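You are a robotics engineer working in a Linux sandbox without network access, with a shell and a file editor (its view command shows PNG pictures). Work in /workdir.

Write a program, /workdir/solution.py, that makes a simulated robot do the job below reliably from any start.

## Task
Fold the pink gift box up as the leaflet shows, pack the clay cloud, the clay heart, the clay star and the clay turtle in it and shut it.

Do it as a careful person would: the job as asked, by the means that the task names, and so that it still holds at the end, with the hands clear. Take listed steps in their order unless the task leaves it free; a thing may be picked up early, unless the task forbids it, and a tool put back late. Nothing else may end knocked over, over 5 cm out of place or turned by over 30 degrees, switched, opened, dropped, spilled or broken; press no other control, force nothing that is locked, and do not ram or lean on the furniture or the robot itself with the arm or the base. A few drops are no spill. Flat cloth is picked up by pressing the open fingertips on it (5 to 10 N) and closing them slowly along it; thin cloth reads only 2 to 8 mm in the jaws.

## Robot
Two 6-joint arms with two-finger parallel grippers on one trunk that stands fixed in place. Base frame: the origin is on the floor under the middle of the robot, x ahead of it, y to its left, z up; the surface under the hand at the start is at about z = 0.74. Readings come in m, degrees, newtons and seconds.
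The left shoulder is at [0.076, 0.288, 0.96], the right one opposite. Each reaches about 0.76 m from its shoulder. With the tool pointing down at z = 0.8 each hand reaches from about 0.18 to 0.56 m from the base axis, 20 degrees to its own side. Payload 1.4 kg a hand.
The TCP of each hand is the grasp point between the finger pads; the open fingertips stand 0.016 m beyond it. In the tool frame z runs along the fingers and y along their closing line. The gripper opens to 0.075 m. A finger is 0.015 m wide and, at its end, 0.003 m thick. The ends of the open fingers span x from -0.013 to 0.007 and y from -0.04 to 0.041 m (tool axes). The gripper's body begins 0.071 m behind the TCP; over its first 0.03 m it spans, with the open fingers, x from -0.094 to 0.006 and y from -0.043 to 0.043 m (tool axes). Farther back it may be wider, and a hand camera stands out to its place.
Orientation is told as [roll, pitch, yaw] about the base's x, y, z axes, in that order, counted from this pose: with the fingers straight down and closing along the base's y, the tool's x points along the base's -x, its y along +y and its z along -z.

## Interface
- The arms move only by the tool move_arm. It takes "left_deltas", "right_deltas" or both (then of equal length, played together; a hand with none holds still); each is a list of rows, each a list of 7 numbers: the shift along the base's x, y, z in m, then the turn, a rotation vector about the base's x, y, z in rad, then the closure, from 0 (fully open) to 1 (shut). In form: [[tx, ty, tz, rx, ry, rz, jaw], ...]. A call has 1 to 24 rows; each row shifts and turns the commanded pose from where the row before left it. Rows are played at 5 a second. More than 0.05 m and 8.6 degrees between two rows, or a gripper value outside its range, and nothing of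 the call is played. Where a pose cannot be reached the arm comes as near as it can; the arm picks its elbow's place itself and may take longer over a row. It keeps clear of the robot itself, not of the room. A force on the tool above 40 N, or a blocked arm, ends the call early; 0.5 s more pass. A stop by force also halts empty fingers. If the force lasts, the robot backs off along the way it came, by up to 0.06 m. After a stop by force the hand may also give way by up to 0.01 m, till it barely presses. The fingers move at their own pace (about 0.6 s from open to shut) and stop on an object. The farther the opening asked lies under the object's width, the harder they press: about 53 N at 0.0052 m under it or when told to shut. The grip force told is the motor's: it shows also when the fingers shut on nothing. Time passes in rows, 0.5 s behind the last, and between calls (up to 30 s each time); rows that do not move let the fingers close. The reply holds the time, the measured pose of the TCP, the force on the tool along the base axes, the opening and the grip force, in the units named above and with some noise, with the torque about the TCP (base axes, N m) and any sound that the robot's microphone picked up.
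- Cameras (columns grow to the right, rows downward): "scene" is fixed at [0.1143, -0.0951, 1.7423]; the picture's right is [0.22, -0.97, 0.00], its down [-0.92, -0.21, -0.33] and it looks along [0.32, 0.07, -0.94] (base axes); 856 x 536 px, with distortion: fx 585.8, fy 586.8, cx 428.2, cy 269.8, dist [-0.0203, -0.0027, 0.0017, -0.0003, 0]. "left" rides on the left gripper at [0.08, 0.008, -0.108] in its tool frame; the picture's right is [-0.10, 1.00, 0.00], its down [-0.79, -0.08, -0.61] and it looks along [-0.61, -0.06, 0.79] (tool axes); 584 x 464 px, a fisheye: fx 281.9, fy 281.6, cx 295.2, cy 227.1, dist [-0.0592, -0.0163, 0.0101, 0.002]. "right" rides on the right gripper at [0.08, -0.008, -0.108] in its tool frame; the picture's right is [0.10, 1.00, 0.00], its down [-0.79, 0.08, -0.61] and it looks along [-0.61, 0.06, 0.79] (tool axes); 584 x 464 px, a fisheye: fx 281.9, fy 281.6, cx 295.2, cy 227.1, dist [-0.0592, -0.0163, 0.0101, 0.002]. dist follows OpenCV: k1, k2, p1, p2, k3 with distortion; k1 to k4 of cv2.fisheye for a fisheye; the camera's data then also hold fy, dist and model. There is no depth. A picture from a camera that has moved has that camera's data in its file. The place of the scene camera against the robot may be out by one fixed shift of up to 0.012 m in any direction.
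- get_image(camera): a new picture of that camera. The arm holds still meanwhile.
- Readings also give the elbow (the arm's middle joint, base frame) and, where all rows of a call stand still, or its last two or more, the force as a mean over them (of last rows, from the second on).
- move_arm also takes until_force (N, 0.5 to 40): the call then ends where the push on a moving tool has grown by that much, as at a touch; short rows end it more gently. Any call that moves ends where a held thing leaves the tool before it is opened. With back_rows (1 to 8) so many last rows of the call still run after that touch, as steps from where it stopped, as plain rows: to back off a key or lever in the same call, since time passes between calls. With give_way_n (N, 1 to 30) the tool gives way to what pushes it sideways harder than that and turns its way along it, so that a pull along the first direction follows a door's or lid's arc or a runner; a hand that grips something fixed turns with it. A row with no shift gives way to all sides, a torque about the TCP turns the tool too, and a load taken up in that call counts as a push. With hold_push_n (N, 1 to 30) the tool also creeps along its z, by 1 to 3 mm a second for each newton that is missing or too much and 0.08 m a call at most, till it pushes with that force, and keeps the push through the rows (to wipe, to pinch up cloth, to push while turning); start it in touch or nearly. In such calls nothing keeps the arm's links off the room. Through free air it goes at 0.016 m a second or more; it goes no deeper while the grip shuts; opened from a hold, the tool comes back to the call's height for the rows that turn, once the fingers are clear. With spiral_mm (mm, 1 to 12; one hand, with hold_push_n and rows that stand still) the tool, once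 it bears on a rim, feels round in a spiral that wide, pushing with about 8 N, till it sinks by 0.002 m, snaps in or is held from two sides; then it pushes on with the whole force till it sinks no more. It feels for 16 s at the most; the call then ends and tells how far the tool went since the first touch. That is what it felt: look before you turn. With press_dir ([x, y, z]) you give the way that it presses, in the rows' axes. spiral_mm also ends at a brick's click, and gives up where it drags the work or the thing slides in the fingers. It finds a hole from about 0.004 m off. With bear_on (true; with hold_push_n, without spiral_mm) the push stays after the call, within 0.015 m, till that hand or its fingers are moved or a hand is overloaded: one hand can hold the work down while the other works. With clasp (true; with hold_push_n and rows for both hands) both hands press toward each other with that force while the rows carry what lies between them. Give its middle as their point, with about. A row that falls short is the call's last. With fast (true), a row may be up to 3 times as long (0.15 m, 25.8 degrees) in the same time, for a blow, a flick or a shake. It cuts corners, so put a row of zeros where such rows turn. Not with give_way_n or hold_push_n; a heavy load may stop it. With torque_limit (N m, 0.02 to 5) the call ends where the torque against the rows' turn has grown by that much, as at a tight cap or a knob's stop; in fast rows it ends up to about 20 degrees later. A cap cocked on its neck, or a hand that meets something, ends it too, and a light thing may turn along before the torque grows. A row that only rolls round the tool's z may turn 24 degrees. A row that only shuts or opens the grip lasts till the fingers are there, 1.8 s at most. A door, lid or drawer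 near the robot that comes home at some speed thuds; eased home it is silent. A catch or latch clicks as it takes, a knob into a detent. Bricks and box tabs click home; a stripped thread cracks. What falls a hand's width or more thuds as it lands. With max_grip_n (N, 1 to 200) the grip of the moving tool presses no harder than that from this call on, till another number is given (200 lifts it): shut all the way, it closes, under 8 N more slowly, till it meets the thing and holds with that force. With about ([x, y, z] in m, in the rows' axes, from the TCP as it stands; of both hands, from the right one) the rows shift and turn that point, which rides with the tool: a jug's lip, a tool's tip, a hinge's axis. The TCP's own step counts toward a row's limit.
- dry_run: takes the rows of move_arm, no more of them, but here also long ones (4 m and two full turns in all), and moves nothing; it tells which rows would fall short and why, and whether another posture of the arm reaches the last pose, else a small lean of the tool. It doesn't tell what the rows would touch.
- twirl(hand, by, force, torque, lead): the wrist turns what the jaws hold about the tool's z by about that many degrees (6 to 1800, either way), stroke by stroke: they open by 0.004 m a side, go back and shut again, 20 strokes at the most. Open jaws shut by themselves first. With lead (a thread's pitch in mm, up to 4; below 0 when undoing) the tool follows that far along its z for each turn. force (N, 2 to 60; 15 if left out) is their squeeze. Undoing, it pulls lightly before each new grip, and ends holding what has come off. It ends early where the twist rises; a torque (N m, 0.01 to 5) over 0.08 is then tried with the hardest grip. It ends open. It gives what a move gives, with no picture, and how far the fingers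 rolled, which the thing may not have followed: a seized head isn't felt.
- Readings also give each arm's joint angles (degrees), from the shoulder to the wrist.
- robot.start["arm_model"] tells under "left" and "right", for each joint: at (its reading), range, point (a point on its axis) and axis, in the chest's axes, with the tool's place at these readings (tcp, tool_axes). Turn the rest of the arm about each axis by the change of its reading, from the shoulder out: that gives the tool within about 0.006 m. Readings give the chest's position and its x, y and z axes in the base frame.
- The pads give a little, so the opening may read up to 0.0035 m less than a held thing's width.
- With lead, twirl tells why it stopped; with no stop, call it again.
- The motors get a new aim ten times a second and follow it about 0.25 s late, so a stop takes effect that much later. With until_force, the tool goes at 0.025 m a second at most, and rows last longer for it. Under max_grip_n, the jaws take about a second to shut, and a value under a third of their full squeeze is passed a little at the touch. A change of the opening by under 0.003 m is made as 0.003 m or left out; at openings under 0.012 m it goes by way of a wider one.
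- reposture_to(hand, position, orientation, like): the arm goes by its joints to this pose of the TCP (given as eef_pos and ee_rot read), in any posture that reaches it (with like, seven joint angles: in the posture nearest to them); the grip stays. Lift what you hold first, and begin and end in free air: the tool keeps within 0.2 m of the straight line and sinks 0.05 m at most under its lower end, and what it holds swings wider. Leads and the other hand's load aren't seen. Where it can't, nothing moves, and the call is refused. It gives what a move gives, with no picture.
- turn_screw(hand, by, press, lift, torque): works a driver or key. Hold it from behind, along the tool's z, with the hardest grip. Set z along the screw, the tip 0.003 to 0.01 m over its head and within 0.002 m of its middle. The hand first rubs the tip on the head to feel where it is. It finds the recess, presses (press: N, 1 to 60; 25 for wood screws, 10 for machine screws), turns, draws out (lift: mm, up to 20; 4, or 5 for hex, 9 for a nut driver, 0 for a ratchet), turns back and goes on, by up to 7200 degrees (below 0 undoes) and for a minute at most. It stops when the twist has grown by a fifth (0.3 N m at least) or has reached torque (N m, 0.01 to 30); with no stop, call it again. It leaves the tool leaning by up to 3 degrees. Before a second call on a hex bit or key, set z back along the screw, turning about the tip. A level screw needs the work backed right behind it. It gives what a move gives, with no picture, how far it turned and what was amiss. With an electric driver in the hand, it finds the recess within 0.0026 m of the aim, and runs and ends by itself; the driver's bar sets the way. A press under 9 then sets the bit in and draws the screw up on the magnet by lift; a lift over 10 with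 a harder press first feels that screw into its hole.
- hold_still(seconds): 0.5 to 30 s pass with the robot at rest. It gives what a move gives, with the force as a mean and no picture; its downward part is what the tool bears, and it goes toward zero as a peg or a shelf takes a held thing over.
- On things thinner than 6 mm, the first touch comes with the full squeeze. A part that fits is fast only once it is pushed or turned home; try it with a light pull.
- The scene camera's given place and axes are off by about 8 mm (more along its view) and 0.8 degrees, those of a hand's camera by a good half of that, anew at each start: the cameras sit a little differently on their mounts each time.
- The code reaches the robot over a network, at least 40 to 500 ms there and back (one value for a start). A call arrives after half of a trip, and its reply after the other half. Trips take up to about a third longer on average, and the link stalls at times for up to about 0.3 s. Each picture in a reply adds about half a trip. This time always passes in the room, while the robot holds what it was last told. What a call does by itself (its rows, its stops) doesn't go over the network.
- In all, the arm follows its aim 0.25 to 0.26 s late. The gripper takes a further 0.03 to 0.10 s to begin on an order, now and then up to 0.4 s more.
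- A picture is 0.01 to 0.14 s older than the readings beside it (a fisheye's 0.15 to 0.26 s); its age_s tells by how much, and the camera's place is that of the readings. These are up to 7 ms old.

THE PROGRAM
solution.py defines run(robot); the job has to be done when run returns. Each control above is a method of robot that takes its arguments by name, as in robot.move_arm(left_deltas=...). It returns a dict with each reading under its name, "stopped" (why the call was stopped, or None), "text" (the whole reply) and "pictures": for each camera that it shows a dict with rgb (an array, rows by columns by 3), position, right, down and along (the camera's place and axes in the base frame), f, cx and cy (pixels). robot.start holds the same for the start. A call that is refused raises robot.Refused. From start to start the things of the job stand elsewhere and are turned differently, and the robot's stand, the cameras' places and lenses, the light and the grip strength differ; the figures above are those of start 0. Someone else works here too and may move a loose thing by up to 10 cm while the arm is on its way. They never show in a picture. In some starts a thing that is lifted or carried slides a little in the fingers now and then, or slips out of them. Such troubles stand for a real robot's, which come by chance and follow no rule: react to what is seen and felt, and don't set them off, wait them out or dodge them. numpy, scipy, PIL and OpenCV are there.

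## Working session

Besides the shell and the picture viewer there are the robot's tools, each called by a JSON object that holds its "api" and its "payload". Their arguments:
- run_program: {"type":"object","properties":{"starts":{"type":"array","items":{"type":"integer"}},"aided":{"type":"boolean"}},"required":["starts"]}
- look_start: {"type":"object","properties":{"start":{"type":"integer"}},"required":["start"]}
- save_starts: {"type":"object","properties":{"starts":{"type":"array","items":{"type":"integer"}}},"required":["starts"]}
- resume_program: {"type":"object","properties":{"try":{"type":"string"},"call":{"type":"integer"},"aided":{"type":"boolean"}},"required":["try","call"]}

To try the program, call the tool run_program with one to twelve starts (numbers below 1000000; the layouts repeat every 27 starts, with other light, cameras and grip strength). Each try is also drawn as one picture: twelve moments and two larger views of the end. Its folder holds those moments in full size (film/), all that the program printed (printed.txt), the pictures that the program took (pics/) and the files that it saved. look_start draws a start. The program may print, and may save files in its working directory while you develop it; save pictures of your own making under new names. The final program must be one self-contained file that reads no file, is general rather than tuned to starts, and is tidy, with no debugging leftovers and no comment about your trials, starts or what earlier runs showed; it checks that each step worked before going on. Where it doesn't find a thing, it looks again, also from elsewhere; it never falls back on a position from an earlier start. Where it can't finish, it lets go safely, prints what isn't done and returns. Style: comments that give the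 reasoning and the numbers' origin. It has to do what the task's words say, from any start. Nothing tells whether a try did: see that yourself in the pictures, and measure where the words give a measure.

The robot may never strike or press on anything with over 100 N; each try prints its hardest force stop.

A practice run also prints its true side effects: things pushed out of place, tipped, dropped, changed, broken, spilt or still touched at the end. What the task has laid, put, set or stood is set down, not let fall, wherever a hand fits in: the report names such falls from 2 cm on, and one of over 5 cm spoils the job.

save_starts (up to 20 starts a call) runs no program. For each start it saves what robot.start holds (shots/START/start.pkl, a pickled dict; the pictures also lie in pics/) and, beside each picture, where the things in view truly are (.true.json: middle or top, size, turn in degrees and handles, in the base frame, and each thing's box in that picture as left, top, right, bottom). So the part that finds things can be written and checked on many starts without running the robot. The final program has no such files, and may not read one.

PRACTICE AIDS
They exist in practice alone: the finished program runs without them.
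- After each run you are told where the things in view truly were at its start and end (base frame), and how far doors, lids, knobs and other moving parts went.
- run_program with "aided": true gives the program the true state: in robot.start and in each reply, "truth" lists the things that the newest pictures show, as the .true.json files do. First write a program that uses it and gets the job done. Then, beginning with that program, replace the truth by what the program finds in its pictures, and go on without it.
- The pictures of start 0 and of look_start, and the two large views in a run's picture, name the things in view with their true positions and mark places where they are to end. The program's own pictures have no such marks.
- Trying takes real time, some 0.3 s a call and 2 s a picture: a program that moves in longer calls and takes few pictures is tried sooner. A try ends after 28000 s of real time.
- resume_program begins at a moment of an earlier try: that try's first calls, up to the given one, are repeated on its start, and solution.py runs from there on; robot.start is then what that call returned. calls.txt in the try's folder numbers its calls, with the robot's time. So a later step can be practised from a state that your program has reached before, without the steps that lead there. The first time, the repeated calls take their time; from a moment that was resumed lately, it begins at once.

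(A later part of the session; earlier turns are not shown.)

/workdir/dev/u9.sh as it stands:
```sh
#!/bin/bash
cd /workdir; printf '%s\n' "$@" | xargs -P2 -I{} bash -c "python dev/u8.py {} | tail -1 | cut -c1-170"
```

```bash
cd /workdir
grep -n "127\|def shut" src/f_steps.py | cut -c1-150; for s in 1 2 4 8 19 5 9; do echo "== $s"; grep -B4 -A1 -E "^Trouble" runs/063_start$s/log.txt | grep -v -E "^--|   look .* ok " | cut -c1-210; done
```

```text
414:        shape, now, back, top = self.shape(), self.card.angles["flap"], self.card.angles["back"], 127
428:    def shut(self):
== 1
  figs heart [345 412][-7  8] star [ 587 -287][1 6] turtle [416 410][-9  7] cloud [357 291][-8  5]
STEP 97 t=197 putting the star aside
   !! 109 {'stopped': 'stopped in row 3 (right hand): the held thing left the tool; the commanded pose is now the measured one'}
Trouble in putting the star aside: stopped in row 3 (right hand): the held thing left the tool; the commanded pose is now the measured one
   at 109 [('<lambda>', 2196), ('put_aside', 2092), ('carry', 2049), ('move', 2362), ('move', 563), ('play', 590)]
STEP 162 t=338 raising the first side
   plan left side left [  0.33  -0.03 -14.57] score 0.92 (None, 0.08) 3.0s
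Trouble in raising the first side: the blank slips off the finger
   at 188 [('first_side', 1574)]
  state [  0.332  -0.032 -14.836] ls=34 rs=5
  figs heart [344 405][-8  1] star [269 355][-5 -6] turtle [412 405][-13   2] cloud [360 284][-5 -2]
STEP 204 t=438 raising the first side
Trouble in raising the first side: no way to reach it
   at 204 [('first_side', 1565), ('best_of', 1302)]
== 2
STEP 83 t=136 putting the star aside
Trouble in putting the star aside: the star is not in the right hand
   at 103 [('<lambda>', 2196), ('put_aside', 2092), ('carry', 2048), ('check_figure', 2071)]
  state [  0.338  -0.064 -13.372] 
  figs heart [341 387][ 19 -11] star [ 583 -251][-15 -18] turtle [ 500 -276][-14 -13] cloud [417 388][ 13 -11]
STEP 118 t=200 putting the star aside
Trouble in putting the star aside: the star is not in the right hand
   at 129 [('<lambda>', 2196), ('put_aside', 2092), ('carry', 2048), ('check_figure', 2071)]
  state [  0.338  -0.065 -13.379] 
  figs heart [341 387][ 19 -11] star [ 589 -251][-15 -20] turtle [ 500 -277][-14 -14] cloud [417 388][ 13 -11]
STEP 144 t=244 putting the star aside
Trouble in putting the star aside: the star is not in the right hand
   at 152 [('<lambda>', 2196), ('put_aside', 2092), ('carry', 2048), ('check_figure', 2071)]
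== 4
STEP 58 t=103 putting the star aside
Trouble in putting the star aside: the star is not in the right hand
   at 79 [('<lambda>', 2196), ('put_aside', 2092), ('carry', 2048), ('check_figure', 2071)]
  figs heart [332 428][1 8] star [ 471 -128][6 9] turtle [262 358][0 6] cloud [351 310][-1  2]
STEP 94 t=170 putting the star aside
   !! 102 {'stopped': 'stopped in row 1 (right hand): the held thing left the tool; the commanded pose is now the measured one'}
Trouble in putting the star aside: stopped in row 1 (right hand): the held thing left the tool; the commanded pose is now the measured one
   at 102 [('<lambda>', 2196), ('put_aside', 2092), ('carry', 2046), ('jaws', 613), ('move', 2362), ('move', 563), ('play', 590)]
  state [  0.309   0.083 -10.512] 
  figs heart [334 425][3 5] star [ 487 -152][7 9] turtle [262 358][0 6] cloud [351 309][-1  1]
STEP 117 t=213 putting the star aside
Trouble in putting the star aside: the star is not in the right hand
   at 126 [('<lambda>', 2196), ('put_aside', 2092), ('carry', 2048), ('check_figure', 2071)]
== 8
   !! 104 {'stopped': 'stopped in row 3 (left hand): the held thing left the tool; the commanded pose is now the measured one'}
Trouble in putting the turtle aside: stopped in row 3 (left hand): the held thing left the tool; the commanded pose is now the measured one
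   at 104 [('<lambda>', 2196), ('put_aside', 2092), ('carry', 2049), ('move', 2362), ('move', 563), ('play', 590)]
  figs heart [336 291][2 5] star [265 -59][-7 -6] turtle [339 410][ 2 -4] cloud [264 409][-1 -3]
STEP 167 t=277 putting the star aside
   !! 180 {'stopped': 'stopped in row 3 (left hand): the held thing left the tool; the commanded pose is now the measured one'}
Trouble in putting the star aside: stopped in row 3 (left hand): the held thing left the tool; the commanded pose is now the measured one
   at 180 [('<lambda>', 2196), ('put_aside', 2092), ('carry', 2049), ('move', 2362), ('move', 563), ('play', 590)]
   peek 331 clamp [-2 -1 -1] tilt 0 back=6 lbe=-10 lfe=-10 ls=86 rbe=-4 rfe=83 rs=85
   peek 338 clamp [-4 -2  0] tilt 0 back=6 lfe=-10 ls=87 rbe=-4 rfe=83 rs=84
   !! 341 {'stopped': 'stopped in row 6 (right hand): the held thing left the tool; the commanded pose is now the measured one'}
Trouble in folding 3 ears: stopped in row 6 (right hand): the held thing left the tool; the commanded pose is now the measured one
   at 341 [('<lambda>', 2206), ('ears', 1742), ('crease', 1690), ('follow', 1655), ('move', 2362), ('move', 563), ('play', 590)]
== 19
  figs heart [321 327][-17   7] star [ 473 -163][-6 10] turtle [ 365 -165][-4  6] cloud [262 411][-18   6]
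STEP 57 t=114 putting the star aside
   !! 69 {'stopped': 'stopped in row 11 (right hand): the held thing left the tool; the commanded pose is now the measured one'}
Trouble in putting the star aside: stopped in row 11 (right hand): the held thing left the tool; the commanded pose is now the measured one
   at 69 [('<lambda>', 2196), ('put_aside', 2092), ('carry', 2052), ('travel', 1351), ('move', 2362), ('move', 563), ('play', 590)]
   GUARD
   refit 103/34
MID 423
   !! 434 {'stopped': 'stopped in row 6 (left hand): the force on the tool passed its limit at 40 N (the readings are from after the stop); the commanded pose is now the measured one', 'heard': 'click, click'}
Trouble in rolling the front over: stopped in row 6 (left hand): the force on the tool passed its limit at 40 N (the readings are from after the stop); the commanded pose is now the measured one
   at 434 [('front', 1781), ('lock', 2423), ('lock', 1803), ('loosely', 621), ('move', 2362), ('move', 563), ('play', 590)]
   peek 460 clamp [-1  6  1] tilt 0 front=90 inner=96 lbe=90 lfe=90 ls=90 rbe=90 rs=90 rim=84
MID 474
Trouble in rolling the front over: the tabs have not clicked
   at 508 [('front', 1781), ('lock', 2423), ('lock', 1818)]
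== 5
  state [  0.376   0.043 -13.39 ] 
  figs heart [263 411][ 4 -2] star [ 471 -205][0 4] turtle [ 544 -174][-5  5] cloud [486 318][ 2 -9]
STEP 57 t=101 putting the turtle aside
Trouble in putting the turtle aside: the turtle is not in the right hand
   at 68 [('<lambda>', 2196), ('put_aside', 2092), ('carry', 2048), ('check_figure', 2071)]
   look 488 r BAD 18/32 x4 [ 9  6 -1] rs=90-6
   GUARD
   refit 55/51
   peek 493 clamp [ -7 -15   1] tilt 0 front=90 inner=87 lfe=90 ls=90 rfe=90 rs=90 rim=94
Trouble in bending the left wing: the right hand has no hold of the card
   at 494 [('<lambda>', 2215), ('wing', 1854), ('crease', 1689), ('pinch_first', 1678), ('g', 2336), ('clamp', 1375), ('check_grip', 1380)]
   peek 617 dwell [ 3 -3 -1] tilt 0 flap=148 front=90 inner=90 ls=91 lw=92 rfe=90 rs=90 rw=92 rim=91
  state [  0.445  -0.066 -81.159] front=88 rim=91 inner=88 back=30 flap=90 ls=90 lfe=89 lbe=90 lw=87 rs=89 rfe=89 rbe=89 rw=94
STEP 623 t=1176 bending the left wing
Trouble in bending the left wing: no way to reach it
   at 623 [('<lambda>', 2215), ('wing', 1854), ('plan_crease', 1682), ('choose', 2316), ('choose', 1293)]
== 9
Trouble in putting the star aside: the star does not stay where it was seen
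   at 105 [('<lambda>', 2196), ('put_aside', 2092), ('carry', 2039), ('drag', 2001), ('look_at', 1997)]
Trouble in putting the star aside: the star does not stay where it was seen
   at 129 [('<lambda>', 2196), ('put_aside', 2092), ('carry', 2039), ('drag', 2001), ('look_at', 1997)]
  figs heart [337 412][-12  10] star [414 410][-17  14] turtle [318 -16][-6 12] cloud [266 424][-10  20]
STEP 207 t=384 putting the turtle aside
   !! 215 {'stopped': 'stopped in row 4 (left hand): the force on the tool passed its limit at 40 N (the readings are from after the stop); the commanded pose is now the measured one'}
Trouble in putting the turtle aside: stopped in row 4 (left hand): the force on the tool passed its limit at 40 N (the readings are from after the stop); the commanded pose is now the measured one
   at 215 [('<lambda>', 2196), ('put_aside', 2092), ('carry', 2043), ('touch_down', 2065), ('move', 2362), ('move', 563), ('play', 590)]
```

```bash
cd /workdir; ls; wc -l src/*.py; ls dev
```

```text
MUJOCO_LOG.TXT
__pycache__
dev
old
pics
runs
shots
solution.py
src
start0
   183 src/a_base.py
   149 src/b_card.py
   306 src/c_arm.py
   427 src/d_sight.py
   380 src/e_work.py
   472 src/f_steps.py
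   348 src/g_job.py
  2265 total
build.sh
c1.pkl
c1.py
c2.py
c3.py
calib.pkl
calib.py
calib2.py
diag.py
dry.py
e1.py
e10.py
e11.py
e12.py
e13.py
e14.py
e15.py
e2.py
e3.py
e4.py
e5.py
e6.py
e7.py
e8.py
e9.py
ed.py
f.sh
kin.py
kin.sh
lg.sh
lib.py
mk.sh
old_a_base.py
p1.py
p2.py
q2.py
q3.py
q5.py
rect.py
rl.py
sheet.py
stiff.py
t1.py
t10.py
t11.py
t12.py
t13.py
t14.py
t15.py
t16.py
t17.py
t18.py
t19.py
t2.py
t20.py
t3.py
t4.py
t5.py
t6.py
t7.py
t8.py
t9.py
tj.py
tj.sh
tw.py
twin.py
two.sh
u1.py
u2.py
u3.py
u4.py
u5.py
u6.py
u7.py
u8.py
u9.sh
v1.py
v2.py
v3.py
x_lab.py
x_log.py
x_ops.py
x_simple.py
x_truth.py
```

```bash
cd /workdir; cat src/g_job.py
```

```text
# ---------------------------------------------------------------------------
# The figures, and the job as a whole
# ---------------------------------------------------------------------------
FIGURES = ("cloud", "heart", "star", "turtle")
YAWS = np.arange(0, 360, 15)
LOAD = [(0, 0, 0.004, 0.015)]  # a figure between the fingers, as a ball
LEANS = (0, 8, 16)  # a dome squirts out of jaws that lean more
FIGURE_GRIP = 12
WALLS = np.array([0.07, 0.072])  # half the room inside the box


def grasps(places, yaws, lean):
    """Poses that have the middle of the pads at a figure's flanks, and the fingers' lowest corner on the table."""
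    sin, cos = sincos(yaws)
    behind = np.interp(lean, [0, 54], [0.011, -0.002]) * np.column_stack([cos, sin, 0 * sin])
    return upright((places - behind) * [1, 1, 0] + TABLE * UP, yaws, lean) @ shift([-0.006, 0, 0])


def raised(tool, height):
    """A hand that leans far is near the end of its reach, so it also draws back as it rises."""
    level = tool[..., :3, 2] * [1, 1, 0]
    return shift(height * (UP - level * np.interp(norm(level), [0.45, 0.7], [0, 0.7])[..., None])) @ tool


def over(tool):
    """The camera is to see the figure from above, also when the hand leans."""
    return raised(tool, np.interp(tool[2, 2], [-1, -0.6], [0.05, 0.095]))


class Packer(Folder):
    def best_pose(self, arm, name, tools, opening, costs):
        """Of these poses at the table, the best one, and its score."""
        margins = np.min([self.margin(arm, raised(tools, height)) for height in (0.01, 0.07)]
                         + [(arm.spare(tools) + 2) / 15], 0)
        hand, figures, best = hand_balls(opening), self.figure_balls(name), (-np.inf, None)
        other = self.other(arm)
        parked = other.balls(other.solve(parking(other))[0])
        for index in np.argsort(np.where(margins > 0, costs - margins, np.inf))[:200]:
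            if margins[index] <= 0 or margins[index] - costs[index] <= best[0]:
                break
            balls = arm.balls(arm.solve(tools[index])[0], hand)
            margin = min(margins[index], apart(balls, figures) / 0.008 + 0.5, apart(balls, parked) / 0.04 - 1.5,
                         (self.from_room(balls[:, :3]) - balls[:, 3]).min() / 0.02,
                         self.card.clearance(balls[balls[:, 2] - balls[:, 3] > TABLE + 0.012]) / 0.009)
            if margin > 0 and margin - costs[index] > best[0]:
                best = margin - costs[index], tools[index]
        return best

    def plan_drag(self, name):
        """A hand, its pose with the fingertips on the figure's far flank, and the way to pull."""
        place, others = self.figures[name].place, self.figure_balls(name)
        arm = min(self.arms, key=lambda arm: norm((place - arm.chain.foot)[:2]))
        out = np.degrees(np.arctan2(*(place - arm.chain.foot)[1::-1]))
        pulls = []
        for angle, length in itertools.product(range(-60, 61, 10), np.arange(0.04, 0.3, 0.02)):
            end = place - length * about(UP, out + angle) @ AHEAD
            path = np.column_stack([np.linspace(place, end, 12)[1:], np.full(11, Figure.radius)])
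            if self.right_end < end[1] < self.wall - 0.04 and end[0] > 0.24:
                crowded = max(0, -self.card.clearance(path)) + max(0, -apart(path, others)) \
                    + 0.2 * max(0, 0.02 - apart(path[-1:], others))
                pulls.append((6 * max(0.44, norm((end - arm.chain.foot)[:2])) + abs(angle) / 250 + length + 90 * crowded
                              + self.fickle * self.chance.random(), angle, length))
        _, angle, length = min(pulls, default=(0, 0, 0.04))
        # At the very end of reach the camera would touch the table first, unless the hand rolls.
        leans, rolls, shares, beyond = np.array(list(itertools.product(
            range(12, 66, 4), (0, -25, 25, -50, 50), (0, 0.5, 1), (0.022, 0.014, 0.008, 0.003, -0.002)))).T
        pull, headings = -length * about(UP, out + angle) @ AHEAD, out + shares * angle
        tips = place - beyond[:, None] * unit(pull)
        tools = upright(tips, headings + rolls, leans, headings + 180) @ shift([-0.006, 0, 0])
        costs = 40 * (0.022 - beyond) + np.abs(rolls) / 200 + leans / 150 + (1 - shares) * abs(angle) / 200
        costs += 9 * (self.margin(arm, shift(pull) @ raised(tools, 0.01)) < 0.1)
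        tool = self.best_pose(arm, name, tools, 0.014, costs)[1]
        if tool is None:
            raise Trouble(f"no way to reach the {name}")
        return arm, tool, pull

    def look_at(self, name, plan, opening):
        """Goes over the figure as plan(arms) tells, looks, and follows it if it is elsewhere; gives the last plan."""
        arm, tool, more = plan(self.arms)
        self.park(self.other(arm))
        for _ in range(4):
            self.travel(arm, over(tool), opening)
            self.figures[name].spread = 0.05
            if name not in self.look(arm, strict=False):
                raise Trouble(f"the {name} is not where it was seen")
            arm, tool, more = plan([arm])
            if norm(gap(over(tool), arm.tool) * [1, 1, 1, 0.03, 0.03, 0.03]) < 0.03:
                return arm, tool, more
        raise Trouble(f"the {name} does not stay where it was seen")

    def drag(self, name):
        """Rakes a figure nearer. Two fingertips a little apart keep it between them; a rolled hand uses them shut."""
        arm, tool, pull = self.look_at(name, lambda arms: self.plan_drag(name), 0.045)
        self.move({arm: Aim(raised(tool, 0.028), opening=0.014 * (abs(tool[2, 1]) < 0.1))}, rest=1)
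        self.settle(arm, 0.002)
        self.loosely(arm, [Aim(shift(0.015 * UP) @ tool), Aim(tool, -2.5 * UP)], step=0.006, rest=2)
        pulling = 1.5 * unit(pull) - 2.5 * UP
        self.loosely(arm, [Aim(tool, pulling), Aim(shift(pull) @ tool, pulling)], step=0.008)
        self.figures[name].place[:2] += pull[:2]
        self.figures[name].spread = 0.05
        end = shift(pull) @ tool
        self.loosely(arm, [Aim(shift(0.03 * UP) @ end), Aim(over(end), opening=0.045)])
        self.believe(self.card, 0.005)
        self.look(arm, strict=False)

    def plan_grasp(self, name, arm, lean):
        figure = self.figures[name]
        turns = np.abs((YAWS - np.degrees(np.arctan2(*-arm.tool[1::-1, 0])) + 180) % 360 - 180) / 900
        costs = [figure.awkwardness(yaw) for yaw in YAWS] + turns + self.fickle * self.chance.random(len(YAWS))
        return self.best_pose(arm, name, grasps(figure.place, YAWS, lean), 0.07, costs)

    def plan_carry(self, name, spots, costs, arms):
        """A hand, a grasp, and where it sets the figure down; it leans alike both times, so the figure lands flat."""
        places, yaws, plans = np.repeat(spots, len(YAWS[::2]), 0), np.tile(YAWS[::2], len(spots)), []
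        for arm, lean in itertools.product(arms, LEANS):
            first, grasp = self.plan_grasp(name, arm, lean)
            if grasp is not None:
                second, down = self.best_pose(arm, name, grasps(places, yaws, lean), 0.048,
                                              np.repeat(costs, len(YAWS[::2])))
                if down is not None:
                    plans.append((first + second - lean / 50, arm, grasp, down))
        if not plans:
            raise Trouble(f"no way to carry the {name}")
        return max(plans, key=lambda plan: plan[0])[1:]

    def carry(self, name, targets):
        """Takes a figure to the best of the spots that targets() gives with their costs."""
        for _ in range(5):
            if max(self.plan_grasp(name, arm, lean)[0] - lean / 50 for arm in self.arms for lean in LEANS) > -0.15:
                break
            self.drag(name)
        arm, grasp, down = self.look_at(name, lambda arms: self.plan_carry(name, *targets(), arms), 0.07)
        self.move({arm: Aim(raised(grasp, 0.022))}, rest=1)
        self.settle(arm, 0.002)
        self.touch_down(arm, grasp)
        self.taken.add(name)
        try:
            self.jaws(arm, 0, max_grip_n=FIGURE_GRIP)
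            self.wait(0.7)
            self.check_figure(arm, name)
            self.move({arm: Aim(raised(grasp, 0.03))})
            self.check_figure(arm, name)
            inside = self.in_box(down[:3, 3])
            self.travel(arm, raised(down, 0.07 if inside else 0.03), load=LOAD)
            self.check_figure(arm, name)
            self.settle(arm, 0.003)
            self.touch_down(arm, shift(CARD * inside * UP) @ down)
            self.jaws(arm, min(OPEN, arm.opening + 0.014))
        finally:
            self.taken.discard(name)
            self.figures[name].place[:2], self.figures[name].spread = apply(arm.tool, TIP)[:2], 0.05
        self.move({arm: [Aim(raised(down, 0.025)), Aim(over(down))]})
        self.look(arm, strict=False)

    def touch_down(self, arm, tool):
        """The figures are domes, and are held only at their very foot; so the fingertips feel for the table."""
        self.move({arm: [Aim(raised(tool, 0.008)), Aim(tool), Aim(tool, -3 * UP)]}, step=0.008, rest=2)
        self.move({arm: Aim(shift(min(0, arm.tool[2, 3] - tool[2, 3]) * UP) @ tool)})

    @staticmethod
    def check_figure(arm, name):
        if not 0.012 < arm.opening < 0.06:
            raise Trouble(f"the {name} is not in the {arm.name} hand")

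    def in_box(self, place):
        return self.locked and (np.abs(apply(inverse(self.card.frame), place)[:2]) < WALLS).all()

    def put_aside(self, name):
        """The card needs the whole middle of the table. A hand takes the figure as far to the left as it can."""
        def targets():
            spots = np.array(list(itertools.product(np.arange(0.24, 0.5, 0.025), np.arange(
                self.left_end, self.figures[name].place[1] + 0.03, -0.025), [TABLE + FIGURE_HEIGHT / 2]))).reshape(-1, 3)
            others = cdist(spots, self.figure_balls(name)[:, :3]).min(1, initial=1)
            card = np.array([self.card.clearance(np.array([[*spot, 0]])) for spot in spots])
            # Short of the left end, any place will do from which the left hand can take it on; also the box's floor.
            on_floor = (np.abs(apply(inverse(self.card.frame), spots)[:, :2]) < 0.05).all(1)
            spots = spots[(others > 0.062) & ((card > 0.04) | on_floor) & (self.from_room(spots) > 0.055)]
            if not len(spots):
                raise Trouble(f"no free place for the {name}")
            onward = 4 * np.maximum(0, norm((spots - self.left.chain.foot)[:, :2]) - 0.42)
            there = spots[:, 1] > self.aside + 0.02
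            return spots, np.where(there, 3 * (self.left_end - spots[:, 1]), 0.65 + onward) + spots[:, 0]

        self.carry(name, targets)

    def pack(self, name):
        shape = self.shape()
        corners = np.array([(x, y, FIGURE_HEIGHT / 2) for x in (-0.028, 0.03) for y in (-0.031, 0.031)])
        if not any(self.in_box(figure.place) for figure in self.figures.values()):
            arm = self.arms[int(self.figures[name].place[1] < 0)]
            ways = [Way(arm, upright(np.array([[0, -0.03, 0.01], [0, 0.03, 0.01], [0, 0, 0.09]]), yaw, lean), [shape] * 3,
                        0.045, ["floor"]) for yaw in range(0, 360, 30) for lean in (0, 12)]
            self.bring(self.choose(ways, slides=self.any_slides()))
        self.let_go()

        def targets():
            spots = np.array([corner + [x, y, 0] for corner in corners for x in (-0.007, 0, 0.007) for y in (-0.007, 0, 0.007)])
            spots = apply(self.card.frame, spots)
            others = cdist(spots, self.figure_balls(name)[:, :3]).min(1, initial=1)
            # The corners far from the hand are filled first, and well out, so that room is left for the rest.
            costs = 2 * (spots - self.card.frame[:3, 3]) @ unit(self.figures[name].place - self.card.frame[:3, 3]) \
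                - 12 * norm((spots - self.card.frame[:3, 3])[:, :2]) + 40 * np.maximum(0, 0.055 - others)
            return spots[others > 0.04], costs[others > 0.04]

        self.carry(name, targets)


class Job(Packer):
    def __init__(self, robot):
        super().__init__(robot)
        self.left_end = self.right_end = None  # between these the table is known to bear a figure
        self.aside = None  # beyond this y a figure is out of the card's way

    def views(self, arm):
        """Poses from which a hand sees the table from several sides, and then whatever stands at its back."""
        s = arm.side
        return [upright([0.4, 0.12 * s, 0.93], 0, 20), upright([0.38, 0.13 * s, 0.85], -65 * s, 20),
                upright([0.4, 0.08 * s, 0.86], 0, 35, 90 * s), upright([0.4, 0.05 * s, 0.86], -20 * s, 0),
                upright([0.42, 0.08 * s, 0.98], 12 * s, 52), upright([0.42, 0.3 * s, 0.98], -8 * s, 52)]

    def survey(self):
        """Finds blank, figures and leaflet. The blank's known cut also shows how the arms' readings err."""
        self.park(*self.arms)
        pictures = [self.picture(None)]
        for arm in self.arms:
            for tool in self.views(arm):
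                self.travel(arm, tool, OPEN)
                pictures.append(self.picture(arm))
            self.park(arm)
            self.mount_camera(arm, [picture for picture in pictures if picture.arm is arm])
        self.find_blank(pictures[:2] + pictures[7:] + pictures[2:7])
        for picture in pictures:
            self.spot_figures(picture)
        self.bounds(self.find_leaflet(pictures))

    def bounds(self, printed):
        """Room and table go at least as far to the left as the things on it, and the leaflet's print."""
        seen = [figure.place[1] + 0.06 for figure in self.figures.values()]
        room = max(*seen, *printed[:, 1], self.card.rims()[:, 1].max() + 0.03)
        self.wall, self.left_end = max(self.wall, room), min(0.41, room - 0.06)
        self.aside = min(0.27, self.left_end - 0.09)
        self.right_end = min(min(seen) - 0.065, self.card.rims()[:, 1].min() - 0.025)

    def look_round(self):
        """After trouble: the card from the scene's camera and from both hands, and the figures anew."""
        self.park(*self.arms)
        for figure in self.figures.values():
            figure.spread = 0.05
        # The scene's camera is too far off to tell creases, but it shows where the hands are to look.
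        before = self.state.copy(), self.covariance.copy()
        self.look(None, strict=False, far=0.24, turned=177)
        self.state, self.covariance = self.reset(PLACE, self.state[PLACE], [0.015, 0.015, 0.07], *before)
        self.card = self.card_of(self.state, flat=True)
        for arm in self.arms:
            for lean, yaw in ((25, -45), (10, -20), (20, 0)):
                place = np.clip(self.card.frame[:3, 3] + [-0.03, 0.09 * arm.side, 0.2], [0.3, -0.25, 0], [0.46, 0.2, 1])
                with contextlib.suppress(Trouble):
                    self.travel(arm, upright(place, yaw * arm.side, lean), OPEN)
                    self.look(arm, far=0.24, turned=177)
                    break
            self.park(arm)

    def withdraw(self):
        """Takes the load off both hands, lowers the card or a figure to what is under it, and lets everything go."""
        holder, self.holder = self.holder, None
        for arm in sorted(self.arms, key=lambda arm: bool(holder) and arm is holder.arm):
            with contextlib.suppress(Trouble):
                self.move({arm: Aim(arm.tool, opening=arm.wanted_opening)})
                if holder and arm is holder.arm:
                    self.move({arm: Aim(self.card.frames[holder.wall] @ holder.grip)})
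                elif arm.wanted_opening == 0 and arm.opening > 0.016:
                    self.move({arm: Aim(shift((TABLE - apply(arm.tool, TIP)[2]) * UP) @ arm.tool)}, until_force=8)
            with contextlib.suppress(Trouble):
                if apply(arm.tool, TIP)[2] < TABLE + 0.07 or self.card and self.card.clearance(arm.balls()) < 0.012:
                    self.open_and_leave(arm)
                arm.rebase()

    def next_step(self):
        """What the card and the figures call for next, in the leaflet's order: its name, the deed, and its creases."""
        if self.card is None:
            return "finding the things", self.survey, []
        angles = self.card.angles
        if not self.taken and len(self.figures) < len(FIGURES):
            return "finding the figures", self.look_round, []
        if max(angles.values()) < 10:
            for name in sorted(self.figures, key=lambda name: -self.figures[name].place[1]):
                if self.figures[name].place[1] < self.aside:
                    return f"putting the {name} aside", lambda: self.put_aside(name), []
        if not self.locked:
            low, high = sorted(SIDES, key=angles.get)
            if angles[high] < 45:
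                return "raising the first side", self.first_side, SIDES
            if angles[low] < 68:
                name = low if angles[high] >= 68 else high
                return f"raising the {name}", lambda: self.side(name), SIDES
            ears = [name for name in FOLDS if name.endswith("ear") and angles[name] < (77 if "back" in name else 66)]
            if ears:
                return f"folding {len(ears)} ears", lambda: self.ears(ears), ears
            if angles["front"] < 20:
                return "raising the front", self.raise_front, ["front"]
            return "rolling the front over", self.front, ["front", "rim", "inner"]
        if not self.taken:
            if angles["back"] < 20:
                return "raising the back", self.back, ["back"]
            for name in WINGS:
                if angles[name] < 88:
                    return f"bending the {name}", lambda: self.wing(name), [name, "back", "lid"]
            if angles["flap"] < 66:
                return "bending the flap", self.flap, ["flap", "back", "lid"]
            for name in sorted(self.figures, key=lambda name: self.figures[name].place[1]):
                if not self.in_box(self.figures[name].place):
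                    return f"packing the {name}", lambda: self.pack(name), []
            self.taken = set(FIGURES)
        if angles["back"] + angles["lid"] < 172:
            return "shutting the lid", self.shut, ["back", "lid"]
        return None

    def work(self):
        """Does the job; gives the step that could not be done, if any."""
        tries, failures = collections.Counter(), collections.Counter()
        while step := self.next_step():
            name, deed, creases = step
            if tries[name] >= 7:
                return name
            self.fickle = 0.12 * min(failures[name], 4)
            tries[name] += 1
            try:
                deed()
            except Trouble as trouble:
                failures[name] += 1
                print(f"Trouble in {name}: {trouble}")
                self.withdraw()
                if self.card:
                    self.believe(self.card, 0.02, creases, 30)
                    with contextlib.suppress(Trouble):
                        self.look_round()
        return None


def run(robot):
    job = Job(robot)
    undone = job.work()
    job.withdraw()
    with contextlib.suppress(Trouble):
        job.park(*job.arms)
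    print(f"Not done: {undone}, and what follows it." if undone else "The box is folded, packed and shut.")
```

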